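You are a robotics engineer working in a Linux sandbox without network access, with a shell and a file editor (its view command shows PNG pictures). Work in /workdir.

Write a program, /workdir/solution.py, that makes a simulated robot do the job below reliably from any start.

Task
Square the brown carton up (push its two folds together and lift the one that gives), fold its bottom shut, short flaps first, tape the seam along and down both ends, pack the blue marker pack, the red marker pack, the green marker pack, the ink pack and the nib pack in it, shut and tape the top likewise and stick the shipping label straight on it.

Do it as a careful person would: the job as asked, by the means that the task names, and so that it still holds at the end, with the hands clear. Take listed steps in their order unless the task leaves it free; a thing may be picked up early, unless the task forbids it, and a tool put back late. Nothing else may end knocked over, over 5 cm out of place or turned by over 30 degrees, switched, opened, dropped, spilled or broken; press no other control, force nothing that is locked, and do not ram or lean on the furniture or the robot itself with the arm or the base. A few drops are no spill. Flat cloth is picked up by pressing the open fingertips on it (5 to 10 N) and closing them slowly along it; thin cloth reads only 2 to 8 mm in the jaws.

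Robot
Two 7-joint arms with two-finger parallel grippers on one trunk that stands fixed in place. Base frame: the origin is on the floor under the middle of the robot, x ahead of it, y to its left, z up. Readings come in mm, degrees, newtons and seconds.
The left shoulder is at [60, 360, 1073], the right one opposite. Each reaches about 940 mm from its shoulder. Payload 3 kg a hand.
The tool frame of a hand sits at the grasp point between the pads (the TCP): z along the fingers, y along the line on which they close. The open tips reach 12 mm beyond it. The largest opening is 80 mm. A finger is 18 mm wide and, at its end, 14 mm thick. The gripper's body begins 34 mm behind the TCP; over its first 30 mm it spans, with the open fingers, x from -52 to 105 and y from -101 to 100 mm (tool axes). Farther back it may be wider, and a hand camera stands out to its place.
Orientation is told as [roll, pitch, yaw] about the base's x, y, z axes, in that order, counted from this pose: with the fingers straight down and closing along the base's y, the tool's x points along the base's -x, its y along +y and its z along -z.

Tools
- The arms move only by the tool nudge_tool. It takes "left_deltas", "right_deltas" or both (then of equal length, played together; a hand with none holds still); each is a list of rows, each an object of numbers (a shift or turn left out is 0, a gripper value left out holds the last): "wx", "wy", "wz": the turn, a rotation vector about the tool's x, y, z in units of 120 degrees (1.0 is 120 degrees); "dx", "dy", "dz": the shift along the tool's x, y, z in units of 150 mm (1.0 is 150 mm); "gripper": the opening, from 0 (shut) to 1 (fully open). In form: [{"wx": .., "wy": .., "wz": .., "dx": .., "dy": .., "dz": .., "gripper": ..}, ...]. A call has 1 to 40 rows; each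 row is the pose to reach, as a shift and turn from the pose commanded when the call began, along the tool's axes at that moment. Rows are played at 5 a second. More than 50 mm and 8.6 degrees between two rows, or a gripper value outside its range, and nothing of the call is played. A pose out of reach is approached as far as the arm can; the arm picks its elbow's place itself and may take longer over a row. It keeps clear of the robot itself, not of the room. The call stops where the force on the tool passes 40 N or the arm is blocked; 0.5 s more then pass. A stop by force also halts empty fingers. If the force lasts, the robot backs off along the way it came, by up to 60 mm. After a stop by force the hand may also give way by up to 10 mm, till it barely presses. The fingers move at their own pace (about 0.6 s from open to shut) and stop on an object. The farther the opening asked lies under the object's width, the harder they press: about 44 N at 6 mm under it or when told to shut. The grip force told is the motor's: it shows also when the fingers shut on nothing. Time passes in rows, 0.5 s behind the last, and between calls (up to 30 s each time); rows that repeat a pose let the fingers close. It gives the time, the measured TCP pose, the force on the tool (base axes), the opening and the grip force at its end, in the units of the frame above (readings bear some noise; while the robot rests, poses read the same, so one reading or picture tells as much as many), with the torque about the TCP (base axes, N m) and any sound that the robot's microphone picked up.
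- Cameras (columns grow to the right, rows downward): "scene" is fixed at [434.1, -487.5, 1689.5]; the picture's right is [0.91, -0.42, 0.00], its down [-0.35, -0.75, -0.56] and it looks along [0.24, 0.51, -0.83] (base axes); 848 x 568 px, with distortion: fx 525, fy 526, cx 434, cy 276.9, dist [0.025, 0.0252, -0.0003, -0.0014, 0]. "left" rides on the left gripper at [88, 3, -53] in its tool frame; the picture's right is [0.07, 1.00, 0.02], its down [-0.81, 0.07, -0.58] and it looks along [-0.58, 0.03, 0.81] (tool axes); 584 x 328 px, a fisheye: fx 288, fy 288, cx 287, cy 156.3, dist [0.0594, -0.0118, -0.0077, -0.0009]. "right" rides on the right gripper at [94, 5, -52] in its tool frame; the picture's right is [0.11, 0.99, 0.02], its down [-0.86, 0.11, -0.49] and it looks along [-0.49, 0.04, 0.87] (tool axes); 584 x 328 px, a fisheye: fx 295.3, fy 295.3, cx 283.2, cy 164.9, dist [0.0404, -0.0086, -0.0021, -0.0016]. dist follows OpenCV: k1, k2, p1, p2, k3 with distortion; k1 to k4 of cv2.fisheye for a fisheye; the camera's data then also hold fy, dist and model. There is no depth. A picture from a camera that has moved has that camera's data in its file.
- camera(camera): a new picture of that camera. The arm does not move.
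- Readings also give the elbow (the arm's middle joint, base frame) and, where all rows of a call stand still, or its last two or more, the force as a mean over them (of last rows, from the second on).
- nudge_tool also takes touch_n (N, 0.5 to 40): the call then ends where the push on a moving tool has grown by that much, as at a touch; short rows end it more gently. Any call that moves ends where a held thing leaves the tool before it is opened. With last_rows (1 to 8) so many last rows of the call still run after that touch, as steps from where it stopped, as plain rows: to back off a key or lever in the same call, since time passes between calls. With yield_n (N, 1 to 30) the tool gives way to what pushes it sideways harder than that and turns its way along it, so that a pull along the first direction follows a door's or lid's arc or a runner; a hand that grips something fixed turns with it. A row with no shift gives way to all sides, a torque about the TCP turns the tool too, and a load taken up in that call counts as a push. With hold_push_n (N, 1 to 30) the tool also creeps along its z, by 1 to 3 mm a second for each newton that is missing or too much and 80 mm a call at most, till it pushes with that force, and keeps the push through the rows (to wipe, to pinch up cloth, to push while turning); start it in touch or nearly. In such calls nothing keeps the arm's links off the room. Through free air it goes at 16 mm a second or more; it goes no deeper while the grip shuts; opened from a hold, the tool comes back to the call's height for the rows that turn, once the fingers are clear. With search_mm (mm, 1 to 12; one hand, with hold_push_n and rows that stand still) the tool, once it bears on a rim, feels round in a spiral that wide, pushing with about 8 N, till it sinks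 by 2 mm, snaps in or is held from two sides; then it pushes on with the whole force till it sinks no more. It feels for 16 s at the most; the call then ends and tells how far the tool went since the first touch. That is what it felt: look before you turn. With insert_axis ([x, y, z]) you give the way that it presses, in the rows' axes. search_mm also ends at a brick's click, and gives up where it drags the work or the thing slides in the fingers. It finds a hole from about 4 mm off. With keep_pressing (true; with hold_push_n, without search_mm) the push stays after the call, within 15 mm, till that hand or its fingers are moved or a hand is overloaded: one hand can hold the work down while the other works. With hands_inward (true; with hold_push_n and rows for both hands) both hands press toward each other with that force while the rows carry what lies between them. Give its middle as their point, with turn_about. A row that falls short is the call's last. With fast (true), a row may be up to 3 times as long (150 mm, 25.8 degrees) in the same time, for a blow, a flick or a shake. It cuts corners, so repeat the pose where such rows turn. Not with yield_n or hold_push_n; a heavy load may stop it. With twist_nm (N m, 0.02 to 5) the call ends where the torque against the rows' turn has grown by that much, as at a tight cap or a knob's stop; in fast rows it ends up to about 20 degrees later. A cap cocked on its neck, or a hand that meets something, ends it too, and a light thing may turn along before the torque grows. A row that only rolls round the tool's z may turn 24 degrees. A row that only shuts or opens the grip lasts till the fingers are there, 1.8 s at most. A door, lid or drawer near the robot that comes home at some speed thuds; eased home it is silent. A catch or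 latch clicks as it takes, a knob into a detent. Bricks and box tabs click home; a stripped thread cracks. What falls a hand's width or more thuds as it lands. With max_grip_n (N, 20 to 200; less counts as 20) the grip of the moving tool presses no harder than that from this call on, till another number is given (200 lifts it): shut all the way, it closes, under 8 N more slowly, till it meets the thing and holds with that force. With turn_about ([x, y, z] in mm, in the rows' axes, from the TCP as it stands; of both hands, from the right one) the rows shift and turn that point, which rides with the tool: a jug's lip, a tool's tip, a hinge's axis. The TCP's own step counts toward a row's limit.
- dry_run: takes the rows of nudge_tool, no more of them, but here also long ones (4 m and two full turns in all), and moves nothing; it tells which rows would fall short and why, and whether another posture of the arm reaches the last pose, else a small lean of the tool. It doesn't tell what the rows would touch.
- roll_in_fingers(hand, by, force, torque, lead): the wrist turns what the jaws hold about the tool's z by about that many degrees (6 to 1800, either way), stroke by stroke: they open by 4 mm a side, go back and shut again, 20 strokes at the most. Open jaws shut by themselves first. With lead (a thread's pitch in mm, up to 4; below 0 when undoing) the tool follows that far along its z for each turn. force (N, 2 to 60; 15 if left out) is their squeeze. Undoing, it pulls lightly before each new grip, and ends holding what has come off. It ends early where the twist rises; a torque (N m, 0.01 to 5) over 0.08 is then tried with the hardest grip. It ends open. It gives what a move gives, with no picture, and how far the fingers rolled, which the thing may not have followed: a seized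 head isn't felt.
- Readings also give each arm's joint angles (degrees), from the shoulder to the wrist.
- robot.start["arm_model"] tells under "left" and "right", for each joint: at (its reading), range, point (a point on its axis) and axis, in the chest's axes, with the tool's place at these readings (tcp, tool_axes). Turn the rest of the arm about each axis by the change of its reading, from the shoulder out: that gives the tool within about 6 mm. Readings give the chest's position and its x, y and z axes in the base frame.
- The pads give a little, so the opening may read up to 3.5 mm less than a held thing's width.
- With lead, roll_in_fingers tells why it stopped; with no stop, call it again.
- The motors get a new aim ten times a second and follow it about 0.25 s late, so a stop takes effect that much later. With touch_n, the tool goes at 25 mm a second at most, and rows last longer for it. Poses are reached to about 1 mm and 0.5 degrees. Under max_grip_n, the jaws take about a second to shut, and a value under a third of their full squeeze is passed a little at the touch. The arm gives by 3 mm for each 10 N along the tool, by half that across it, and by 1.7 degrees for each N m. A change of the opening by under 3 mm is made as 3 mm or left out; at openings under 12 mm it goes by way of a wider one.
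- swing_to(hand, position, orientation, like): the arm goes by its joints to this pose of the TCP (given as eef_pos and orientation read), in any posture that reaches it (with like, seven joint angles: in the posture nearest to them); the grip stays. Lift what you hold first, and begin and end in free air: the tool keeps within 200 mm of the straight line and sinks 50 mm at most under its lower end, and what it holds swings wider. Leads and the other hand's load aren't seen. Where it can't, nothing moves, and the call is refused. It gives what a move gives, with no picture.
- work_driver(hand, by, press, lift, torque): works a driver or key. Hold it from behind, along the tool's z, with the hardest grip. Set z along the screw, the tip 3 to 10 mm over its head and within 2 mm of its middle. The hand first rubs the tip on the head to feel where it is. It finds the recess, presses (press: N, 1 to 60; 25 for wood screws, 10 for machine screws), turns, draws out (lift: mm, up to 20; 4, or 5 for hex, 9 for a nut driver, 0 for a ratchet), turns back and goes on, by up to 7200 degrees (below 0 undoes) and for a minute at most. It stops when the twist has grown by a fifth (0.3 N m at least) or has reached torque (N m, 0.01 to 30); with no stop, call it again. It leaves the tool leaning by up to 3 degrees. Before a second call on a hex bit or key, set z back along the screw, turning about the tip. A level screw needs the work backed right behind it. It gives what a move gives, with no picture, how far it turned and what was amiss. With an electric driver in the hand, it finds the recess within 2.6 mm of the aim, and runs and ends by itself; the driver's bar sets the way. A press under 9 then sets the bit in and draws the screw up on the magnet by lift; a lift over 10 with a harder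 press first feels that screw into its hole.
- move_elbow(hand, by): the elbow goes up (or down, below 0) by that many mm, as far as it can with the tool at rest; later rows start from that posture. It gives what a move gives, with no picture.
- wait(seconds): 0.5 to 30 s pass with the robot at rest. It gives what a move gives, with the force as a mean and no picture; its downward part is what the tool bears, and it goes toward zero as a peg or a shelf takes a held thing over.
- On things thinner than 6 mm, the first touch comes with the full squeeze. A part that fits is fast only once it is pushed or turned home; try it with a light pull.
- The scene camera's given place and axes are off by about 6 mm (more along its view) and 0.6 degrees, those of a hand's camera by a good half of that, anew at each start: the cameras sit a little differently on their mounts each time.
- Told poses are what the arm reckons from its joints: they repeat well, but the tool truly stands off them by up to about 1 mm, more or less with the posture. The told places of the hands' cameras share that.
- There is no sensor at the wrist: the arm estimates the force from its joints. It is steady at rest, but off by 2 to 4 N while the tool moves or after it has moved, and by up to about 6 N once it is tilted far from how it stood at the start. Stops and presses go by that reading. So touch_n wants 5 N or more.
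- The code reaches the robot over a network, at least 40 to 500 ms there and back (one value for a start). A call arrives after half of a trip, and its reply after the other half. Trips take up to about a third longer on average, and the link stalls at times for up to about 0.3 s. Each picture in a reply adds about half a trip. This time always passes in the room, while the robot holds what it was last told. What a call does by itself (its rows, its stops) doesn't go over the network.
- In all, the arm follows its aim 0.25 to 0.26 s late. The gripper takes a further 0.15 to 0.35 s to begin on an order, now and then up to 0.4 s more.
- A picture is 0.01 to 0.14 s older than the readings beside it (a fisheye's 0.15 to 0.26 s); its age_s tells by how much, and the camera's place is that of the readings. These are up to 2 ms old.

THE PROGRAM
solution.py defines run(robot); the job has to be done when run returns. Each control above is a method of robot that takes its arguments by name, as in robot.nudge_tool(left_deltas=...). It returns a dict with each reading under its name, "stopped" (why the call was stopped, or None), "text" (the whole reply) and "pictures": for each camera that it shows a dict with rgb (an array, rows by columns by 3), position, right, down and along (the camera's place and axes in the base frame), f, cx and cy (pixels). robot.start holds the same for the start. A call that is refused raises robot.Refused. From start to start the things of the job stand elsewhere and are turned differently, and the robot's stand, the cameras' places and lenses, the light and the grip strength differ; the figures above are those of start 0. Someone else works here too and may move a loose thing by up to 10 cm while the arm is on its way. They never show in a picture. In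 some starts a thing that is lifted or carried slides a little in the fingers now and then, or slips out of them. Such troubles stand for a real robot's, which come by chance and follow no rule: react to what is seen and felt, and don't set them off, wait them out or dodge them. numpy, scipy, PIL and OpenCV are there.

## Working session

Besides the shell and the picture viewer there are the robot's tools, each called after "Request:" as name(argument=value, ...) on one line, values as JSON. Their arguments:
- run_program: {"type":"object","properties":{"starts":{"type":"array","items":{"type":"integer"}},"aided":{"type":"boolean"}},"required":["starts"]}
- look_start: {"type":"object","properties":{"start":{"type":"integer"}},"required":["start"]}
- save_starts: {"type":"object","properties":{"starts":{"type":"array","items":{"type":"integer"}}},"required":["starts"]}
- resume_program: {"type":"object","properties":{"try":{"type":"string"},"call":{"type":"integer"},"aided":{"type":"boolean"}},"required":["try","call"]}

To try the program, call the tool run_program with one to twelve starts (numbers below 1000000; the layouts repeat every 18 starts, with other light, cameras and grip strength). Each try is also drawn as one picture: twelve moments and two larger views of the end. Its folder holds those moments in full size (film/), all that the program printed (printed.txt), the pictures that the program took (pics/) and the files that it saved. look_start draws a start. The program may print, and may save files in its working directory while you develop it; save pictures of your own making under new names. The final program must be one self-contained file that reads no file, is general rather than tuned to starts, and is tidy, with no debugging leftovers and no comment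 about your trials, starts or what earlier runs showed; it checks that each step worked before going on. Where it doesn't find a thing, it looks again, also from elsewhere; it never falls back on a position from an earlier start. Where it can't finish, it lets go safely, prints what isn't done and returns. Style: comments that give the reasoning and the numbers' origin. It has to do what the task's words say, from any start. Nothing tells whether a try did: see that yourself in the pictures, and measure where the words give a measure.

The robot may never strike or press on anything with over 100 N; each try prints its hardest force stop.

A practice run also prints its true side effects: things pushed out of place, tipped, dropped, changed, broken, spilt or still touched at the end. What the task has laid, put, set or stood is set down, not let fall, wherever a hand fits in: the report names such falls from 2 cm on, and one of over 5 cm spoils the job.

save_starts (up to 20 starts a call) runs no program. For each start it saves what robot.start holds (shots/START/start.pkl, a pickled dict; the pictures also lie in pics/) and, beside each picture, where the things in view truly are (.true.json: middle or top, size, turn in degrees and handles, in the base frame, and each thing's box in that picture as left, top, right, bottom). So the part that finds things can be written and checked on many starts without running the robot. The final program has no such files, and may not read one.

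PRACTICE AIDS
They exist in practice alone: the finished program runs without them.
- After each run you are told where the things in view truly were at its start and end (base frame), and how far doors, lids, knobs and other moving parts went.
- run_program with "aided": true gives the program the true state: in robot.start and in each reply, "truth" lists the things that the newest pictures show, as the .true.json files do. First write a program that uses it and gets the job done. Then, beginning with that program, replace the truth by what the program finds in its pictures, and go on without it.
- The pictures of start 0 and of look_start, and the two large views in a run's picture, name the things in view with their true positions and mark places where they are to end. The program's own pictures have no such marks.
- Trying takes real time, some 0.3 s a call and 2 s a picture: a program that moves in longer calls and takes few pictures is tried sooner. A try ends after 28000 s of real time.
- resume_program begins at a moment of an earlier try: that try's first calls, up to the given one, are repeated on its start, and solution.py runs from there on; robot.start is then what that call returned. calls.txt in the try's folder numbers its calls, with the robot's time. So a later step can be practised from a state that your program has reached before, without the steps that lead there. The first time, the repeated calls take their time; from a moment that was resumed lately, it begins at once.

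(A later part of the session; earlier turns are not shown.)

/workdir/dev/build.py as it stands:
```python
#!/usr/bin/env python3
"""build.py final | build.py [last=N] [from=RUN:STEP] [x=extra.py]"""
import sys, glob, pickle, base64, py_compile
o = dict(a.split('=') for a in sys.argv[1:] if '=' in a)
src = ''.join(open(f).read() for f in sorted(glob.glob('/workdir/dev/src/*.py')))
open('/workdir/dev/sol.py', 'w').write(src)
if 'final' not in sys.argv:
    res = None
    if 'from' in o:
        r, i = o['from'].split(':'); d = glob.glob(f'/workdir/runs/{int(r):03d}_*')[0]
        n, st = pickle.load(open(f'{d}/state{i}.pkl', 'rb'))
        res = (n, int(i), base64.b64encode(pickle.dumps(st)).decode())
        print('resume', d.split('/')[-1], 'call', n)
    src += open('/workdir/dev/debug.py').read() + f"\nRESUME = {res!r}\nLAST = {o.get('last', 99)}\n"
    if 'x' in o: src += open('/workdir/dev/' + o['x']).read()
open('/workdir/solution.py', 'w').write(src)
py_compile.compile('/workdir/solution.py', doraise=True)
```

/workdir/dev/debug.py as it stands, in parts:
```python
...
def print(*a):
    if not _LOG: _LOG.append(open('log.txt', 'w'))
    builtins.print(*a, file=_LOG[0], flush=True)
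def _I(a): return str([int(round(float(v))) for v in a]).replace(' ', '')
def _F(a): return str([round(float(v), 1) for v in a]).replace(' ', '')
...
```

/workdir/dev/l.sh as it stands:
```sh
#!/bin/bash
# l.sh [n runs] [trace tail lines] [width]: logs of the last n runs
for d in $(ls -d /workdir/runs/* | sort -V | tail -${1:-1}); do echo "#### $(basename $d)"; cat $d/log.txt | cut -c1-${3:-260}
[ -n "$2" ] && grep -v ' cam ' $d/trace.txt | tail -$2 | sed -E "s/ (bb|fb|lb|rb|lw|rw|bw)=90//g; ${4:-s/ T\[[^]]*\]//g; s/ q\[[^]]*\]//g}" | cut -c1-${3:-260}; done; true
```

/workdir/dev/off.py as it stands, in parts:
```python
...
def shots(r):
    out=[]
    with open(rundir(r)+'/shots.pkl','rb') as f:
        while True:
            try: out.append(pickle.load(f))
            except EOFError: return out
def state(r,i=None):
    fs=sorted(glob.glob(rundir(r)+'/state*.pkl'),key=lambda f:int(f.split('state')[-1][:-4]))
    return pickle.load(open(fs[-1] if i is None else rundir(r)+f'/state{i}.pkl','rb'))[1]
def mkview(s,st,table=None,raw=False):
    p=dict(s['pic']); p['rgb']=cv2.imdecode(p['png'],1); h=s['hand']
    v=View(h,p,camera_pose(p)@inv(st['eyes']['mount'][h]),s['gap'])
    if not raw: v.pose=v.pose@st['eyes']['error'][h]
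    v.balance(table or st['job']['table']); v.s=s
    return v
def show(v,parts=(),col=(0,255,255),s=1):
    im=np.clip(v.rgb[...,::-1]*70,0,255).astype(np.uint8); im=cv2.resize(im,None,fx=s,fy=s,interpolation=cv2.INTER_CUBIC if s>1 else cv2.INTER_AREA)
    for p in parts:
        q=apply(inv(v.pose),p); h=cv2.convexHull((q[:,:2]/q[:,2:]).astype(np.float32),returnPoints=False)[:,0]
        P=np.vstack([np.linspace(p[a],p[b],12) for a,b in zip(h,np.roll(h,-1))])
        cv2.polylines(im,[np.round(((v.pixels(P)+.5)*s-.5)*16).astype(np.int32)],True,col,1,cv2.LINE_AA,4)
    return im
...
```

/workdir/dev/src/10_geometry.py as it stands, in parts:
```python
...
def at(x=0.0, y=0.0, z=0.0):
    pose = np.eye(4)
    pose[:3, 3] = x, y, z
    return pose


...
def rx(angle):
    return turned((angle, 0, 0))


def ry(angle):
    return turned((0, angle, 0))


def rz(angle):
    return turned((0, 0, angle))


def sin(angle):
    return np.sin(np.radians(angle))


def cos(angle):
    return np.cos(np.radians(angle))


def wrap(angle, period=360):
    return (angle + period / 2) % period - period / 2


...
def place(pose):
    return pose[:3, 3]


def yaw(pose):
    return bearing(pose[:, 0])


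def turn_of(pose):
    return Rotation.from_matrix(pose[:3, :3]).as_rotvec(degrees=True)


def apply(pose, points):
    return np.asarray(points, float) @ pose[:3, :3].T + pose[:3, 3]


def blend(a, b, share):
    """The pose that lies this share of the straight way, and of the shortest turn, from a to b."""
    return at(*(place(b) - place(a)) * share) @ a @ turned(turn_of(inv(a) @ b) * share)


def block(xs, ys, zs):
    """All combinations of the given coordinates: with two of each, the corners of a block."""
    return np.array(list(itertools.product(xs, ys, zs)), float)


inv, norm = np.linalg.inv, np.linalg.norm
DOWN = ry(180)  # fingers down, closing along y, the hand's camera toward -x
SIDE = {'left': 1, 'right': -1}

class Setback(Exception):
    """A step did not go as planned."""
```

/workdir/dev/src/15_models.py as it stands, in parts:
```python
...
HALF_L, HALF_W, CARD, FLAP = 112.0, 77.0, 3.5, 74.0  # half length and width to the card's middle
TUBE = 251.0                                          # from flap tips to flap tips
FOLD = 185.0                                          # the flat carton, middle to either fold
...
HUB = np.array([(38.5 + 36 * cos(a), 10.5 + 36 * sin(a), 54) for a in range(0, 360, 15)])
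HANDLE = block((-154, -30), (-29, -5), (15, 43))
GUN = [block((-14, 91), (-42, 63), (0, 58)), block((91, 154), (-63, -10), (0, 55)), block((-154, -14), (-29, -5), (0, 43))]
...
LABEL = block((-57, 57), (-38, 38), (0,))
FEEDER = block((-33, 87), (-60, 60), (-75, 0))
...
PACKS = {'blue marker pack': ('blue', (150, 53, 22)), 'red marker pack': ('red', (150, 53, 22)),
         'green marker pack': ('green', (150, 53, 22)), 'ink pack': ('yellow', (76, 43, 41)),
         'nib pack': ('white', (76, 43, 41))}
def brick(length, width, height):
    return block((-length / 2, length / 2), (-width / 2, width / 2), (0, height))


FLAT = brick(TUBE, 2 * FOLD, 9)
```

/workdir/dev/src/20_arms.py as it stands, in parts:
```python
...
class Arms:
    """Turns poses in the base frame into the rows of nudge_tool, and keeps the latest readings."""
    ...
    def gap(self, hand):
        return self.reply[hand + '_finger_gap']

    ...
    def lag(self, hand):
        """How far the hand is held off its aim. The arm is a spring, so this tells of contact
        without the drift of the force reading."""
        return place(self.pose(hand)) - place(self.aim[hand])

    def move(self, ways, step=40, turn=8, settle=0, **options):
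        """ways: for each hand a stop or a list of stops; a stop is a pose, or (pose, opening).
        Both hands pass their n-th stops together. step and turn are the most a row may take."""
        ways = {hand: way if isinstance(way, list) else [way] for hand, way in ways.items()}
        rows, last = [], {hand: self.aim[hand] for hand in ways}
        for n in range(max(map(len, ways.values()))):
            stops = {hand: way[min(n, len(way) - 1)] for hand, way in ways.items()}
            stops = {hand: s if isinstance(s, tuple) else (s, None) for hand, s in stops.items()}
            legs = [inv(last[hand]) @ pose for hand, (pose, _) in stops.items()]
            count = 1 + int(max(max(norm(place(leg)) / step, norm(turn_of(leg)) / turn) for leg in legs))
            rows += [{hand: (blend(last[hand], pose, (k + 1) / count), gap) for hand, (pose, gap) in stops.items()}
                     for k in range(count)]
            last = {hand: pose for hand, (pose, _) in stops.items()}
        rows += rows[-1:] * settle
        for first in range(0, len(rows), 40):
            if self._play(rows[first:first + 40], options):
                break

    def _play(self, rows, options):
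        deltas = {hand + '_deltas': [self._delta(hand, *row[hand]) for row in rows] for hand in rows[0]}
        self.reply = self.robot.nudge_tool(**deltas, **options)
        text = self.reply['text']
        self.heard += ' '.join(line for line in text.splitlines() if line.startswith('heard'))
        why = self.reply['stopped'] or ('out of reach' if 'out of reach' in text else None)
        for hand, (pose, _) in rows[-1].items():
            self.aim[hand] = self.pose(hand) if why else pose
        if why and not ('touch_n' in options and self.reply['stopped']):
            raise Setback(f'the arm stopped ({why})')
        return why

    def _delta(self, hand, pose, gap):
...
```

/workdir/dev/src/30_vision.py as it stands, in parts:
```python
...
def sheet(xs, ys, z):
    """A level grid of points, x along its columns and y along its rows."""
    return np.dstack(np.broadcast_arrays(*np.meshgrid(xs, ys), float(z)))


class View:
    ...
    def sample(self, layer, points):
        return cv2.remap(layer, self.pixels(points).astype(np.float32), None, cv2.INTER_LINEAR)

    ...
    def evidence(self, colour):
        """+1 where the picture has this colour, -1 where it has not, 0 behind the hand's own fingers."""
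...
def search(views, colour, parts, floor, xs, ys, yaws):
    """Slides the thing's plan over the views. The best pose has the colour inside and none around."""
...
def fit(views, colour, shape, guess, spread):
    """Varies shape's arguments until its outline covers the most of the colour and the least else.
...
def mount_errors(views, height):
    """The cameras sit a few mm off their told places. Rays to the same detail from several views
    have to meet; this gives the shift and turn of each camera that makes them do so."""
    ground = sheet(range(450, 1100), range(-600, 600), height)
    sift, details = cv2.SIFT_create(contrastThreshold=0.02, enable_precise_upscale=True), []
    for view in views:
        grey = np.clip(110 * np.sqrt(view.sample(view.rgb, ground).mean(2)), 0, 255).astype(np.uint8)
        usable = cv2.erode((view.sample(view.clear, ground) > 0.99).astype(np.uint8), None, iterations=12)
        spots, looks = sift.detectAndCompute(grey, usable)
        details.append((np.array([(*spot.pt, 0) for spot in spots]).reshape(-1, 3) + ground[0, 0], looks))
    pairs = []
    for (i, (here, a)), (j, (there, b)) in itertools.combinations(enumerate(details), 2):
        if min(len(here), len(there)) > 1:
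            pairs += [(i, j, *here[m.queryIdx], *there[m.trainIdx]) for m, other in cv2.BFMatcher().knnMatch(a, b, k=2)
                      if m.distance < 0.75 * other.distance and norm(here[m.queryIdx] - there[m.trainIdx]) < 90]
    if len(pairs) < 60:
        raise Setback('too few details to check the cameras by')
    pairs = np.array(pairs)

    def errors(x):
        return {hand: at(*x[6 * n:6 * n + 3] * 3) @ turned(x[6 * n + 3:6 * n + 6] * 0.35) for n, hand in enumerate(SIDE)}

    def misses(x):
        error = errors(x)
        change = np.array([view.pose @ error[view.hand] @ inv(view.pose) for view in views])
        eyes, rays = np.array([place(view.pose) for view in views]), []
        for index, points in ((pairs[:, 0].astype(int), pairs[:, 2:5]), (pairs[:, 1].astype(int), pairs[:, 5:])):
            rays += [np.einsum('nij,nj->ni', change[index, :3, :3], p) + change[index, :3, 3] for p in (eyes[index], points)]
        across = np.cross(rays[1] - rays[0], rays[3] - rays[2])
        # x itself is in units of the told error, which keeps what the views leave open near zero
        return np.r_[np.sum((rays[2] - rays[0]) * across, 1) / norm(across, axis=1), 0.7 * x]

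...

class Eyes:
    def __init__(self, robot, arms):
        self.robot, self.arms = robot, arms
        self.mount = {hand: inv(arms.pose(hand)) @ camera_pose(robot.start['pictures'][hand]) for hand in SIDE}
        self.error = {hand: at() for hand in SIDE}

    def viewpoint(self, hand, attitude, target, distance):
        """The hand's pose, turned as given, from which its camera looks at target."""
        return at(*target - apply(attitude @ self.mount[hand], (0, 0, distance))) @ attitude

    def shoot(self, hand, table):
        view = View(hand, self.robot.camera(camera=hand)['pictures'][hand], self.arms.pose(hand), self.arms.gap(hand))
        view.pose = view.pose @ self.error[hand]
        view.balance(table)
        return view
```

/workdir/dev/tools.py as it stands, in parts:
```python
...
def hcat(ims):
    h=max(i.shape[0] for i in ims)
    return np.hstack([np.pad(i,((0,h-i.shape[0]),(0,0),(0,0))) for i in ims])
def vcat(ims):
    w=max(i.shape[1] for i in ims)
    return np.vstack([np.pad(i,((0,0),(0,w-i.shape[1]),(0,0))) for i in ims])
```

```bash
cd /workdir && python3 - <<'E'
f='dev/src/20_arms.py'; s=open(f).read()
s=s.replace('''            if self._play(rows[first:first + 40], options):
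                break
''','''            self._play(rows[first:first + 40], options)
''').replace('''        if why and not ('touch_n' in options and self.reply['stopped']):
            raise Setback(f'the arm stopped ({why})')
        return why
''','''        if why:
            raise Setback(f'the arm stopped ({why})')
''')
s+='''
    def held_off(self, hand, direction):
        return -self.lag(hand) @ direction

    def press(self, hand, direction, depth, most):
        """Goes on until something holds the hand this far off its aim (about 2 N for each mm)."""
        gone = 0
        while (missing := depth - self.held_off(hand, direction)) > 0.7:
            if gone > most:
                raise Setback('found nothing to press on')
            self.move({hand: at(*direction * missing) @ self.aim[hand]}, step=4, settle=2)
            gone += missing


def spare_reach(hand, pose):
    """How much farther the arm could stretch. By the arm model the wrist lies 207 mm behind the
    TCP and 88 mm to one side, and gets no farther than 719 mm from the shoulder."""
    x, y, z = apply(inv(pose), (60, 360 * SIDE[hand], 1073))
    return 719 - np.hypot(np.hypot(x, y) - 88, z + 207)


def hand_points(pose, gap):
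    """Points on the fingers, the palm, the box beside it, the camera and the flange."""
    fingers = [block((-9, 0, 9), (s * gap / 2, s * (gap / 2 + thick)), (z,))
               for s in (1, -1) for z, thick in ((12, 14), (-7, 17), (-22, 26))]
    return apply(pose, np.vstack(fingers + [
        block((-20, 20), range(-100, 101, 20), (-34, -95)), block((-52,), (-16, 16), (-44,)),
        block((75, 110), (-12, 12), (-48, -82)), block((-45, 0, 45), (-45, 0, 45), (-110, -160))]))


def clearance(points, obstacles):
    """The least distance of the points from the obstacles (pose, corners of a block); below 0 inside."""
    least = np.inf
    for pose, corners in obstacles:
        local = apply(inv(pose), points)
        out = np.maximum(corners.min(0) - local, local - corners.max(0))
        least = min(least, (norm(np.maximum(out, 0), axis=1) + np.minimum(out.max(1), 0)).min())
    return least


def surface(corners):
    """Points at most 20 mm apart on the edges of a block."""
    low, high = corners.min(0), corners.max(0)
    points = block(*(np.linspace(a, b, 2 + int((b - a) / 20)) for a, b in zip(low, high)))
    return points[((points == low) | (points == high)).sum(1) > 1]
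'''
open(f,'w').write(s)

f='dev/src/10_geometry.py'; s=open(f).read()
s=s.replace("SIDE = {","DOWNWARD = np.array([0.0, 0.0, -1.0])\nSIDE = {")
open(f,'w').write(s)

f='dev/src/30_vision.py'; s=open(f).read()
a=s.index("    sift, details"); b=s.index("    if len(pairs) < 60")
s=s[:a]+'''    sift, details = cv2.SIFT_create(600, contrastThreshold=0.012, enable_precise_upscale=True), []
    for view in views:  # in plans of the table the details stand the same way up in all views
        grey = np.clip(110 * np.sqrt(view.sample(view.rgb, ground).mean(2)), 0, 255).astype(np.uint8)
        usable = cv2.erode((view.sample(view.clear, ground) > 0.99).astype(np.uint8), None, iterations=12)
        spots = {spot.pt: cv2.KeyPoint(*spot.pt, spot.size, 0, 0, spot.octave) for spot in sift.detect(grey, usable)}
        spots, looks = sift.compute(grey, [spot for spot in spots.values() if spot.size < 14])
        details.append((np.array([(*spot.pt, 0) for spot in spots]).reshape(-1, 3) + ground[0, 0], looks))
    pairs = []
    for (i, (here, a)), (j, (there, b)) in itertools.combinations(enumerate(details), 2):
        if len(here) and len(there):
            near = (norm(here[:, None] - there, axis=2) < 70).astype(np.uint8)
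            pairs += [(i, j, *here[m[0].queryIdx], *there[m[0].trainIdx]) for m in cv2.BFMatcher().knnMatch(a, b, 2, near)
                      if len(m) == 2 and m[0].distance < min(0.75 * m[1].distance, 260)]
'''+s[b:]
a=s.index("    def misses"); b=s.index("class Eyes")
s=s[:a]+'''    def misses(x, limit):
        error = errors(x)
        change = np.array([view.pose @ error[view.hand] @ inv(view.pose) for view in views])
        eyes, rays = np.array([place(view.pose) for view in views]), []
        for index, points in ((pairs[:, 0].astype(int), pairs[:, 2:5]), (pairs[:, 1].astype(int), pairs[:, 5:])):
            rays += [np.einsum('nij,nj->ni', change[index, :3, :3], p) + change[index, :3, 3] for p in (eyes[index], points)]
        across = np.cross(rays[1] - rays[0], rays[3] - rays[2])
        miss = np.sum((rays[2] - rays[0]) * across, 1) / norm(across, axis=1)
        # False pairs count no more than limit. x is in units of the told error and is itself kept small.
        return np.r_[miss / np.hypot(1, miss / limit), 0.7 * x]

    x = np.zeros(12)
    for limit in (4, 1.5, 0.7):
        x = least_squares(misses, x, args=(limit,)).x
    return errors(x)


def near_edge(views, table):
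    """The table's near edge, as a pose with x pointing onto the table: the sharpest long step from
    the lighter floor to the dark top."""
    found = []
    for angle in range(-14, 15):
        ground = apply(at(500, 0, 0) @ rz(angle), sheet(range(-120, 120, 2), range(-400, 400, 8), table))
        steps = []
        for view in views:
            light = np.log(view.sample(view.rgb[..., 2], ground) + 0.1)
            light[view.sample(view.clear, ground) < 0.99] = np.nan
            steps.append(np.clip(light[:, :-3] - light[:, 3:], -0.15, 0.15))
        profile = np.nansum(steps, axis=(0, 1))
        found.append((profile.max(), angle, 2 * profile.argmax() - 117))
    _, angle, x = max(found)
    return at(500, 0, table) @ rz(angle) @ at(x)


'''+s[b:]
open(f,'w').write(s)

f='dev/src/15_models.py'; s=open(f).read()
s+='''

def lying_tube(angle):
    """The carton on its front wall, its side walls raised by this angle. Origin under that wall."""
    return np.vstack([block((-TUBE / 2, TUBE / 2), np.array((-113.5, 113.5)) - k * 2 * HALF_W * cos(angle),
                            (k * (2 * HALF_W * sin(angle) + CARD),)) for k in (0, 1)])


def standing_box(hinge, longs, shorts, skew=0.0):
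    """The standing carton up to the long flaps' hinges, and its upper flaps. Their angles count
    inward from upright and are given for the -y and +y, and for the -x and +x flap."""
    leaf = lambda half: block((-half, half), (-CARD / 2, CARD / 2), (0, FLAP))
    parts = [brick(2 * HALF_L + CARD, 2 * HALF_W + CARD, hinge - 2)]
    parts += [apply(at(0, s * HALF_W, hinge) @ rx(s * angle), leaf(110)) for s, angle in zip((-1, 1), longs)]
    parts += [apply(at(s * HALF_L, 0, hinge - CARD) @ ry(-s * angle) @ rz(90), leaf(74)) for s, angle in zip((-1, 1), shorts)]
    return [part + part[:, 1:2] * (sin(skew), cos(skew) - 1, 0) for part in parts]


# Height of the long flaps' hinges: upside down on its open top flaps, and upright on its shut bottom.
HINGE_BOTTOM, HINGE_TOP = 177.0, 106.0
'''
open(f,'w').write(s)
E
cat > dev/src/40_poses.py <<'E'


# ------------------------------------------------------------- hand poses, in each thing's frame

def squaring_poses(angle, squeeze, sink=0.0):
    """Both hands at the flat carton's folds, the right fold lifted till the walls stand at angle.

    Only the pads have friction, so the right hand is open and lifts with the pad of its outer
    finger. The left one is shut and leans out of the rising wall's way; the carton is walked to
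    the right meanwhile, which keeps that hand's camera over the ground that the flat carton had.
    """
    walk = np.interp(angle, (20, 50, 85), (0, 45, 125))
    lean = np.interp(angle, (35, 85), (7, 33))
    left = at(0, FOLD - squeeze / 2 - walk, 1.3 + 18 * sin(lean)) @ rx(-lean) @ rz(-90) @ DOWN @ at(9, 0, -12)
    fold = (150 - FOLD - 150 * cos(angle) - CARD * sin(angle) + squeeze / 2 - walk, 2.3 + 150 * sin(angle) - sink)
    return {'left': left, 'right': at(0, *fold) @ rx(5) @ DOWN @ at(0, 40, -12)}


def top_pinch(hinge, along, side):
    """Fingers 26 mm down over an upright long flap, the camera toward the nearer end."""
    return at(along, side * HALF_W, hinge + FLAP - 26) @ rz(180 if along > 0 else 0) @ DOWN


def side_pinch(hinge, side, angle, back=0.0):
    """Fingers along the hinge, on the near end of a long flap. Rolling the hand folds the flap
    without a sideways push, which would slide the light carton away."""
    return at(9 - 110 - back, side * HALF_W, hinge) @ rx(side * angle) @ at(z=62) @ ry(-80) @ DOWN


def short_flap_stroke(hinge, end, across):
    """Shut fingers come from outside and carry a short flap to about 125 degrees; it springs back
    to half of that. The camera hangs outside the long flap that the fingers are nearer to."""
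    attitude = ry(end * 30) @ rz(-np.sign(across) * 90) @ DOWN @ at(z=-12)
    way = [(-45, 140), (-40, 58)] + [(58 * sin(a) - 2 * cos(a) - 12 + a * 0.25, 58 * cos(a) + 9 * sin(a)) for a in range(0, 91, 15)]
    return [at(end * (HALF_L - inward), across, hinge - CARD + up) @ attitude for inward, up in way + [(42, -13)]]


def hold_shorts(hinge, tilt=0.0, out=54.0, up=1.0):
    """The open hand on both short flaps. Tilted, its near finger is down and the far one still up."""
    return at(-out, -40, hinge - CARD + up) @ ry(-tilt) @ rz(90) @ DOWN @ at(0, -54, -12)
E
cat > dev/src/50_job.py <<'E'


# ------------------------------------------------------------------------------------- the job

SEAM = -40  # the seam's heading while the carton is worked on: both arms reach both of its ends


class Job:
    def __init__(self, robot):
        self.arms = Arms(robot)
        self.eyes = Eyes(robot, self.arms)
        self.table = 740.0  # a usual table, good enough to aim the first pictures; then seen and felt
        self.edge = None
        self.scale = 1.0    # of the packs
        self.where = {}     # poses of the loose things on the table
        self.box = None     # the carton's pose

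    def steps(self):
        return [('looking the table over', self.survey),
                ('squaring the carton up', self.square_up),
                ('standing the carton up', self.stand_up)]

    # -- looking

    def look(self, aims):
        """aims: for each hand its attitude, the point that its camera is to look at, and from how far."""
        self.arms.move({hand: self.eyes.viewpoint(hand, *aim) for hand, aim in aims.items()}, settle=3)
        return [self.eyes.shoot(hand, self.table) for hand in aims]

    def watch(self, height, hands=SIDE):
        """Looks at the carton from high on the hand's own side. The hand's heading there is the middle
        of its last joint's range, so every work pose is reached from it by the shortest turn."""
        target = place(self.box) + (0, 0, height)
        return self.look({hand: (rz(-60 * SIDE[hand]) @ ry(-height / 10) @ DOWN, target, 480) for hand in hands})

    def locate(self, views, name, around=None):
        """Finds a thing that lies on the table: anywhere on its side, or within 150 mm of a pose."""
        colour, parts, floor, ys, yaws = self.looks(name)
        xs = (430, 1080)
        if around is not None:
            xs, ys = ((c - 270, c + 270) for c in place(around)[:2])
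        guess = search(views, colour, parts, floor, xs, ys, yaws)
        (x, y, heading), match = fit(views, colour, lambda x, y, heading: [apply(at(x, y, floor) @ rz(heading), p) for p in parts],
                                     np.array(guess, float), np.array([5, 5, 3]))
        if match < 0.35:
            raise Setback(f'the {name} is not to be seen')
        return at(x, y, floor) @ rz(heading)

    def looks(self, name):
        if name == 'flat carton':
            return 'brown', [FLAT], self.table, (-450, 500), range(-45, 46, 5)
        if name == 'tape gun':
            return 'red', [HUB, HANDLE], self.table, (-650, 50), range(-70, 71, 5)
        if name == 'label':
            return 'white', [LABEL], self.table + 75, (-680, -150), range(-60, 61, 6)
        colour, size = PACKS[name]
        corners = brick(*size) * self.scale
        # The white pack's sides, in shade, are as grey as the table: only its top counts.
        return colour, [corners[1::2] if colour == 'white' else corners], self.table, (0, 680), range(0, 180, 10)

    def obstacles(self, but=None):
        shapes = {'tape gun': GUN, 'label': [FEEDER, LABEL], **{name: [brick(*size) * self.scale] for name, (_, size) in PACKS.items()}}
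        return [(pose, part) for name, pose in self.where.items() if name != but for part in shapes[name]]

    def on_table(self, points):
        return apply(inv(self.edge), points)[:, 0].min()

    def survey(self):
        """Five pictures by each hand, turned well apart. They overlap on the printed packs, which
        serve to check both cameras. Each aim: heading, pitch, roll, y looked at, distance."""
        rounds = [((0, 0, 0, 300, 430), (0, 0, 0, -300, 430)),
                  ((45, 0, 0, 300, 450), (-45, 0, 0, -380, 450)),
                  ((-90, 0, 0, 180, 450), (90, 30, 0, -350, 380)),
                  ((-90, 35, 0, 380, 350), (90, 0, 0, -50, 430)),
                  ((-20, 0, -25, 280, 420), (50, -10, 0, 200, 450))]
        views = []
        for aims in rounds:
            views += self.look({hand: (rz(heading) @ ry(pitch) @ rx(roll) @ DOWN, (750, y, self.table), distance)
                                for hand, (heading, pitch, roll, y, distance) in zip(SIDE, aims)})
        errors = mount_errors(views, self.table + 20)
        self.eyes.error = {hand: self.eyes.error[hand] @ errors[hand] for hand in SIDE}
        for view in views:
            view.pose = view.pose @ errors[view.hand]
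        flat = self.locate(views, 'flat carton')
        (x, y, self.table, heading), _ = fit(views, 'brown', lambda x, y, z, heading: [apply(at(x, y, z) @ rz(heading), FLAT)],
                                             np.r_[place(flat), yaw(flat)], np.array([4, 4, 6, 1]))
        self.box = at(x, y, self.table) @ rz(heading)
        self.edge = near_edge(views, self.table)
        self.where = {name: self.locate(views, name) for name in (*PACKS, 'tape gun', 'label')}
        scales = [fit(views, colour, lambda x, y, k: [apply(self.where[name] @ at(x, y), brick(*size) * k)],
                      np.array([0, 0, 1.0]), np.array([2, 2, 0.04]))[0][2] for name, (colour, size) in PACKS.items()]
        self.scale = np.median(scales)

    # -- squaring up

    def room_at_folds(self, flat):
        first, last = squaring_poses(2, -16), squaring_poses(133, 0)
        hands = np.vstack([hand_points(flat @ first['left'], 0), hand_points(flat @ first['right'], 80)])
        reach = min(spare_reach(hand, flat @ poses[hand]) for poses in (first, last) for hand in SIDE)
        return min(clearance(hands, self.obstacles()), reach, self.on_table(apply(flat, brick(110, 2 * FOLD, 0))))

    def make_room(self):
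        """Slides the flat carton under the fingertips to where both hands fit beside its folds."""
        start, rim, obstacles = self.box, surface(FLAT), self.obstacles()
        tight = min(clearance(apply(start, rim), obstacles), 5)

        def merit(goal):
            way = min(clearance(apply(blend(start, goal, share), rim), obstacles) for share in (0.15, 0.4, 0.7, 1))
            return (min(self.room_at_folds(goal), 16) + 2 * min(way - tight, 0)
                    - 0.03 * norm(place(goal) - place(start)) - 0.03 * abs(yaw(goal) - yaw(start)))

        goal = max((at(x, y) @ start @ rz(turn) for x in range(-120, 41, 20) for y in range(-60, 61, 10) for turn in (-14, -7, 0, 7, 14)), key=merit)
        tips = at(-30, 0, 12) @ DOWN
        hand = max(SIDE, key=lambda hand: spare_reach(hand, start @ tips))
        self.arms.move({hand: [(at(z=150) @ start @ tips, 80), at(z=40) @ start @ tips]})
        self.arms.move({hand: at(z=10) @ start @ tips}, step=8, settle=2)
        self.arms.press(hand, DOWNWARD, 4, 20)
        self.arms.move({hand: goal @ inv(start) @ self.arms.aim[hand]}, step=8, turn=2, settle=2)
        self.arms.move({hand: at(z=150) @ goal @ tips})
        self.box = goal

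    def square_up(self):
        for attempt in range(4):
            self.box = self.locate(self.watch(0), 'flat carton')
            if attempt == 3 or self.room_at_folds(self.box) > 10 - 3 * attempt:
                break
            self.make_room()
        arms = self.arms
        beside = {hand: self.box @ pose for hand, pose in squaring_poses(2, -16).items()}
        arms.move({hand: [(at(z=150) @ beside[hand], 80 * (hand == 'right')), at(z=30) @ beside[hand]] for hand in SIDE})
        arms.move(beside, step=8, settle=2)
        # The folds are only 7 mm thick, so each hand feels for the table by itself.
        felt = {}
        for hand in SIDE:
            arms.press(hand, DOWNWARD, 3, 20)
            felt[hand] = hand_points(arms.pose(hand), arms.gap(hand))[:, 2].min()
            arms.move({hand: at(z=felt[hand] - self.table) @ beside[hand]})
        flat = {hand: at(z=felt[hand] - self.table) @ self.box for hand in SIDE}
        self.table = np.mean(list(felt.values()))

        def lift(stages, hands=SIDE):
            arms.move({hand: [flat[hand] @ squaring_poses(*stage)[hand] for stage in stages] for hand in hands}, step=5, turn=3, settle=2)

        # 26 mm of overlap make about 23 N. The right fold then gives, and needs less the higher it gets.
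        lift([(2, 26)])
        lift([(4, 26, 1), (8, 23, 2), (14, 15, 3.5), (22, 10, 5), (32, 8, 5)])
        lift([(angle, 7, 5) for angle in range(40, 81, 10)] + [(88, 4, 11)])
        # The walls spring back by 56 degrees, so the right hand bends them on to just short of their stop.
        arms.move({'left': self.box @ at(0, 130, 170) @ inv(self.box) @ arms.aim['left']})
        lift([(angle, 0, np.interp(angle, (100, 120), (11, 7))) for angle in range(93, 134, 8)], ['right'])
        lift([(angle, 0, 3) for angle in range(125, 60, -10)], ['right'])
        arms.move({'right': at(0, -10, 120) @ arms.aim['right']})
        self.box = self.box @ at(0, -50, self.table - place(self.box)[2])

    def stand_up(self):
        shape = lambda x, y, heading, angle: [apply(at(x, y) @ self.box @ rz(heading), lying_tube(angle))]
        (x, y, heading, angle), match = fit(self.watch(70), 'brown', shape, np.array([0, 0, 0, 75.0]), np.array([15, 15, 5, 10]))
        self.box = at(x, y) @ self.box @ rz(heading)
        print('tube', place(self.box), yaw(self.box), angle, match)


def run(robot):
    job = Job(robot)
    for name, step in job.steps():
        step()
E
cat >> dev/debug.py <<'E'
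_locate = Job.locate
def _truth_pose(name, near):
    key = {'flat carton': 'brown carton', 'tape gun': 'red tape gun', 'label': 'shipping label'}.get(name, name)
    if 'marker' in name: c = [x for x in SPY.fresh if x['name'] == 'marker pack']
    else: c = [SPY.truth[key]] if key in SPY.truth else []
    if not c: return None
    x = min(c, key=lambda x: norm(np.array(x['centre']) - place(near)))
    T = at(*x['centre'][:2], x['foot_top_z'][0]) @ rz(x['yaw'] + (90 if name in ('flat carton', 'label') else 0))
    return T @ at(0, -75) if name == 'flat carton' else T
def _loc(self, views, name, *a, **k):
    P = _locate(self, views, name, *a, **k); T = _truth_pose(name, P)
    print(f'  {name}:', _I(np.r_[place(P)[:2], yaw(P)]), '' if T is None else 'err ' + _F(np.r_[place(P) - place(T), wrap(yaw(P) - yaw(T), 180)]))
    return P
Job.locate = _loc
E
cat > dev/x.py <<'E'
def extra(job):
    print('table',job.table,'edge',place(job.edge),yaw(job.edge),'scale',job.scale*150)
E
dev/build.py x=x.py
```

```text
(no output)
```

Request:
run_program(starts=[42], aided=true)

```text
start 42: the program ran to its end; ended at 116 s after 56 calls; force stops 0; side effects: none; picture: runs/050_start42/film.png
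truly, at the start (base frame, mm): brown carton middle [697.0, 68.0, 746.0], turned -93.0 degrees; marker pack middle [612.0, 304.0, 755.0], turned -94.0 degrees; brown carton inside top [652.0, 70.0, 822.0], turned -93.0 degrees; marker pack middle [799.0, 295.0, 755.0], turned -76.0 degrees; marker pack middle [705.0, 258.0, 755.0], turned -105.0 degrees; ink pack middle [911.0, 237.0, 764.0], turned -113.0 degrees; nib pack middle [862.0, 393.0, 764.0], turned -84.0 degrees; shipping label middle [869.0, -442.0, 819.0], turned -85.0 degrees; brown carton right bottom flap middle [603.0, -113.0, 748.0], turned to -0.0 degrees (shut 90.0, open 0.0); brown carton back bottom flap middle [601.0, -78.0, 755.0], turned to 0.0 degrees (shut 90.0, open 0.0); brown carton right wall middle [688.0, -117.0, 748.0], turned to 2.0 degrees (shut 90.0, open 0.0); brown carton back wall middle [690.0, -82.0, 755.0], turned to 178.0 degrees (shut 90.0, open 0.0); red tape gun middle [691.0, -283.0, 773.0], turned -8.0 degrees; brown carton right top flap middle [773.0, -121.0, 748.0], turned to -0.0 degrees (shut 90.0, open 0.0); brown carton back top flap middle [779.0, -86.0, 755.0], turned to 0.0 degrees (shut 90.0, open 0.0); brown carton front bottom flap middle [608.0, 72.0, 746.0], turned to 0.0 degrees (shut 90.0, open 0.0)
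truly, at the end (base frame, mm): brown carton middle [642.0, -66.0, 746.0], turned -89.0 degrees; marker pack middle [612.0, 304.0, 755.0], turned -94.0 degrees; marker pack middle [799.0, 295.0, 755.0], turned -76.0 degrees; marker pack middle [705.0, 258.0, 755.0], turned -105.0 degrees; ink pack middle [911.0, 237.0, 764.0], turned -113.0 degrees; nib pack middle [862.0, 393.0, 764.0], turned -84.0 degrees; shipping label middle [869.0, -442.0, 819.0], turned -85.0 degrees; brown carton back bottom flap middle [553.0, -87.0, 898.0], turned to 0.0 degrees (shut 90.0, open 0.0); brown carton back wall middle [642.0, -87.0, 898.0], turned to 98.1 degrees (shut 90.0, open 0.0); brown carton left bottom flap middle [556.0, 35.0, 822.0], turned to 0.0 degrees (shut 90.0, open 0.0); brown carton right bottom flap middle [558.0, -189.0, 821.0], turned to 0.0 degrees (shut 90.0, open 0.0); brown carton left wall middle [641.0, 36.0, 822.0], turned to 81.9 degrees (shut 90.0, open 0.0); brown carton right wall middle [643.0, -188.0, 822.0], turned to 81.9 degrees (shut 90.0, open 0.0); brown carton back top flap middle [731.0, -86.0, 898.0], turned to 0.0 degrees (shut 90.0, open 0.0); brown carton left top flap middle [726.0, 36.0, 822.0], turned to 0.0 degrees (shut 90.0, open 0.0); brown carton right top flap middle [728.0, -187.0, 821.0], turned to 0.0 degrees (shut 90.0, open 0.0)
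truly, parts that move: brown carton right bottom flap turns from 90 (shut) to 0 (open) degrees: -0 at the start, -0 to -0 on the way, 0 at the end; brown carton back bottom flap turns from 90 (shut) to 0 (open) degrees: 0 at the start, 0 to 0 on the way, 0 at the end; brown carton right wall turns from 90 (shut) to 0 (open) degrees: 2 at the start, 2 to 135 on the way, 81.9 at the end; brown carton back wall turns from 90 (shut) to 0 (open) degrees: 178 at the start, 45 to 178 on the way, 98.1 at the end; brown carton right top flap turns from 90 (shut) to 0 (open) degrees: -0 at the start, -0 to -0 on the way, 0 at the end; brown carton back top flap turns from 90 (shut) to 0 (open) degrees: 0 at the start, 0 to 0 on the way, 0 at the end; brown carton front bottom flap turns from 90 (shut) to 0 (open) degrees: 0 at the start, 0 to 0 on the way, 0 at the end; brown carton left bottom flap turns from 90 (shut) to 0 (open) degrees: 0 at the start, 0 to 0 on the way, 0 at the end
```

```bash
cd /workdir; dev/l.sh 1 32 200
```

```text
#### 050_start42
== 0 looking the table over call=0 t=0 real=0 c=[697,68,746],-93,0 bw=178 rw=2
  flat carton: [695,-7,-2] err [1.9,-0.1,-4.0,1.1]
  blue marker pack: [612,302,85] err [0.5,-1.6,3.3,-0.6]
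  red marker pack: [798,294,105] err [-1.3,-1.4,3.3,0.7]
  green marker pack: [705,258,74] err [-0.4,-0.4,3.3,-0.5]
  ink pack: [908,236,63] err [-3.2,-1.1,3.3,-3.6]
  nib pack: [856,393,97] err [-5.7,-0.5,3.3,0.7]
  tape gun: [688,-283,-9] err [-3.1,0.0,3.3,-0.7]
  label: [867,-440,5] err [-2.4,2.4,4.3,0.3]
== 1 squaring the carton up call=15 t=19 real=22 c=[697,68,746],-93,0 lw=2
  flat carton: [692,-7,-2] err [-1.2,-0.4,3.3,0.7]
  flat carton: [692,-5,-5] err [-0.6,1.5,3.3,-2.2]
  flat carton: [640,-5,0] err [-53.1,1.9,3.3,3.4]
== 2 standing the carton up call=53 t=112 real=96 lw=82 rw=82
tube [641.4 -65.  744.6] 0.7982067327518855 80.33134170902177 0.9364733097026324
== end call=56 t=115 real=99 c=[642,-66,746],-89,0 lw=82 rw=82
table 744.647874242522 edge [525.   -0.4 747.3] -1.0 scale 141.8318240551299
19 make_room:608<square_up:620 R[662,-6,52] e[-0.2,0.1,0.1] F[1,0,0] g80.1 lw=2 rw=2
20 make_room:609<square_up:620 R[662,-6,22] e[0.1,0.3,0.3] F[0,1,-1] g80.1 lw=2 rw=2
21 make_room:610<square_up:620 R[662,-6,18] e[0.4,0.4,3.1] F[-1,0,4] g80.1 lw=2 rw=2
22 make_room:610<square_up:620 R[662,-6,17] e[0.7,0.6,3.9] F[-2,-1,6] g80.1 lw=2 rw=2
23 make_room:611<square_up:620 R[663,1,17] e[1.5,-0.3,4.2] F[1,-1,6] g80.1 lw=2 rw=2
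24 make_room:612<square_up:620 R[663,1,162] e[-0.6,-0.3,0.0] F[1,-2,0] g80.1 lw=2 rw=2
25 look:520<watch:527 L[587,132,349] e[-0.2,-0.1,-0.4] F[-1,-2,0] g80.1 R[583,-135,358] e[0.0,-0.0,0.4] F[1,0,1] g80.1 lw=2 rw=2
28 make_room:608<square_up:620 R[663,-3,52] e[0.5,-0.0,0.6] F[-1,2,0] g80.1 lw=2 rw=2
29 make_room:609<square_up:620 R[663,-3,22] e[0.1,-0.2,0.0] F[-1,1,1] g80.1 lw=2 rw=2
30 make_room:610<square_up:620 R[663,-3,18] e[0.3,0.1,3.5] F[-3,0,7] g80.1 lw=2 rw=2
31 make_room:611<square_up:620 R[602,-6,18] e[1.8,0.5,3.6] F[3,-1,6] g80.1 lw=2 rw=2
32 make_room:612<square_up:620 R[602,-6,162] e[0.2,-0.2,0.1] F[0,1,0] g80.1 lw=2 rw=2
33 look:520<watch:527 L[528,134,349] e[-0.0,-0.1,-0.1] F[-1,0,1] g80.1 R[524,-133,358] e[0.2,-0.1,0.3] F[-1,1,1] g80.1 lw=2 rw=2
36 square_up:623 L[639,198,44] e[-0.0,-0.0,0.3] F[-1,-2,1] g0.0 R[641,-159,53] e[0.2,0.2,0.1] F[0,1,0] g80.1 lw=2 rw=2
37 square_up:624 L[639,198,14] e[-0.1,-0.3,-0.2] F[0,0,2] g0.0 R[641,-159,23] e[0.2,0.2,-0.1] F[1,-1,1] g80.1 lw=2 rw=2
38 square_up:628 L[639,198,11] e[-0.0,-0.5,0.1] F[0,-1,2] g0.0 lw=2 rw=2
39 square_up:628 L[639,198,8] e[-0.1,-0.3,1.7] F[-1,-2,4] g0.0 lw=2 rw=2
40 square_up:628 L[639,198,7] e[-0.1,-0.3,3.0] F[-2,-1,9] g0.0 lw=2 rw=2
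41 square_up:630 L[639,198,11] e[-0.5,-0.4,-0.6] F[0,-2,1] g0.0 lw=2 rw=2
42 square_up:628 R[641,-159,20] e[0.1,0.2,0.4] F[1,-1,1] g80.1 lw=2 rw=2
43 square_up:628 R[641,-159,17] e[0.1,0.1,0.4] F[1,-1,2] g80.1 lw=2 rw=2
44 square_up:628 R[641,-159,15] e[-0.2,0.4,0.6] F[0,-1,3] g80.1 lw=2 rw=2
45 square_up:628 R[641,-159,12] e[0.0,0.4,2.6] F[-2,-2,7] g80.1 lw=2 rw=2
46 square_up:630 R[641,-159,21] e[0.0,0.0,-0.1] F[1,-1,1] g80.1 lw=2 rw=2
47 square_up:638 L[639,177,14] e[1.3,11.5,-0.4] F[1,24,1] g0.0 R[641,-138,23] e[1.0,-12.0,-0.9] F[0,-22,3] g80.1 lw=2 rw=2
48 square_up:639 L[639,168,14] e[-0.3,4.0,-0.3] F[1,8,-1] g0.0 R[641,-144,93] e[0.3,-3.9,0.6] F[0,-7,2] g80.1 lw=30 rw=30
49 square_up:640 L[640,67,16] e[0.9,6.0,-1.5] F[0,11,-4] g0.0 R[641,-133,157] e[2.9,-2.1,10.5] F[-2,-7,19] g80.1 lw=87 rw=87
50 square_up:642 L[639,197,186] e[-0.9,-0.1,-0.2] F[-1,-1,0] g0.0 rF[2,-3,16] lw=85 rw=85
51 square_up:643 R[640,-26,121] e[1.5,-1.2,5.2] F[-1,-3,11] g80.1 lw=135 rw=135
52 square_up:644 R[641,-147,151] e[0.7,-1.0,15.1] F[-6,-2,28] g80.1 lw=86 rw=86
53 square_up:645 R[641,-157,271] e[-0.1,-0.1,1.0] F[-1,1,0] g80.1 lw=82 rw=82
54 look:520<watch:527 L[515,120,395] e[-0.3,0.3,-0.4] F[0,-1,3] g0.0 R[510,-220,405] e[0.1,0.2,0.2] F[1,-1,1] g80.1 lw=82 rw=82
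```

```bash
cd /workdir && cat > dev/t1.py <<'E'
from off import *
S=shots(50); st=state(50); V=[mkview(s,st) for s in S]
T=at(697,68,744)@rz(-3)@at(0,-75)
ims=[]
g=apply(T,sheet(np.arange(-150,150,.75),np.arange(-210,210,.75),9))
for v in (V[10],V[11],V[7]):
    im=np.clip(v.sample(v.rgb,g)[...,::-1]*70,0,255).astype(np.uint8).copy()
    c,_=cv2.findContours((v.sample(v.evidence('brown'),g)>0).astype(np.uint8),cv2.RETR_LIST,1); cv2.drawContours(im,c,-1,(255,0,0),1)
    cv2.rectangle(im,(int(24.5/.75),int(25/.75)),(int(275.5/.75),int(395/.75)),(0,255,255),1); ims.append(im)
cv2.imwrite('/workdir/tmp/m.png',vcat([hcat(ims),hcat([show(V[i],s=.68) for i in (8,9,16)])]))
print([(place(e),turn_of(e)*10) for e in st['eyes']['error'].values()])
E
python3 dev/t1.py
```

```text
[(array([1.2, 1.5, 0.8]), array([-3.8,  1.9,  1. ])), (array([-1.3,  1.9,  6.7]), array([-1.5,  1.1, -1.3]))]
```

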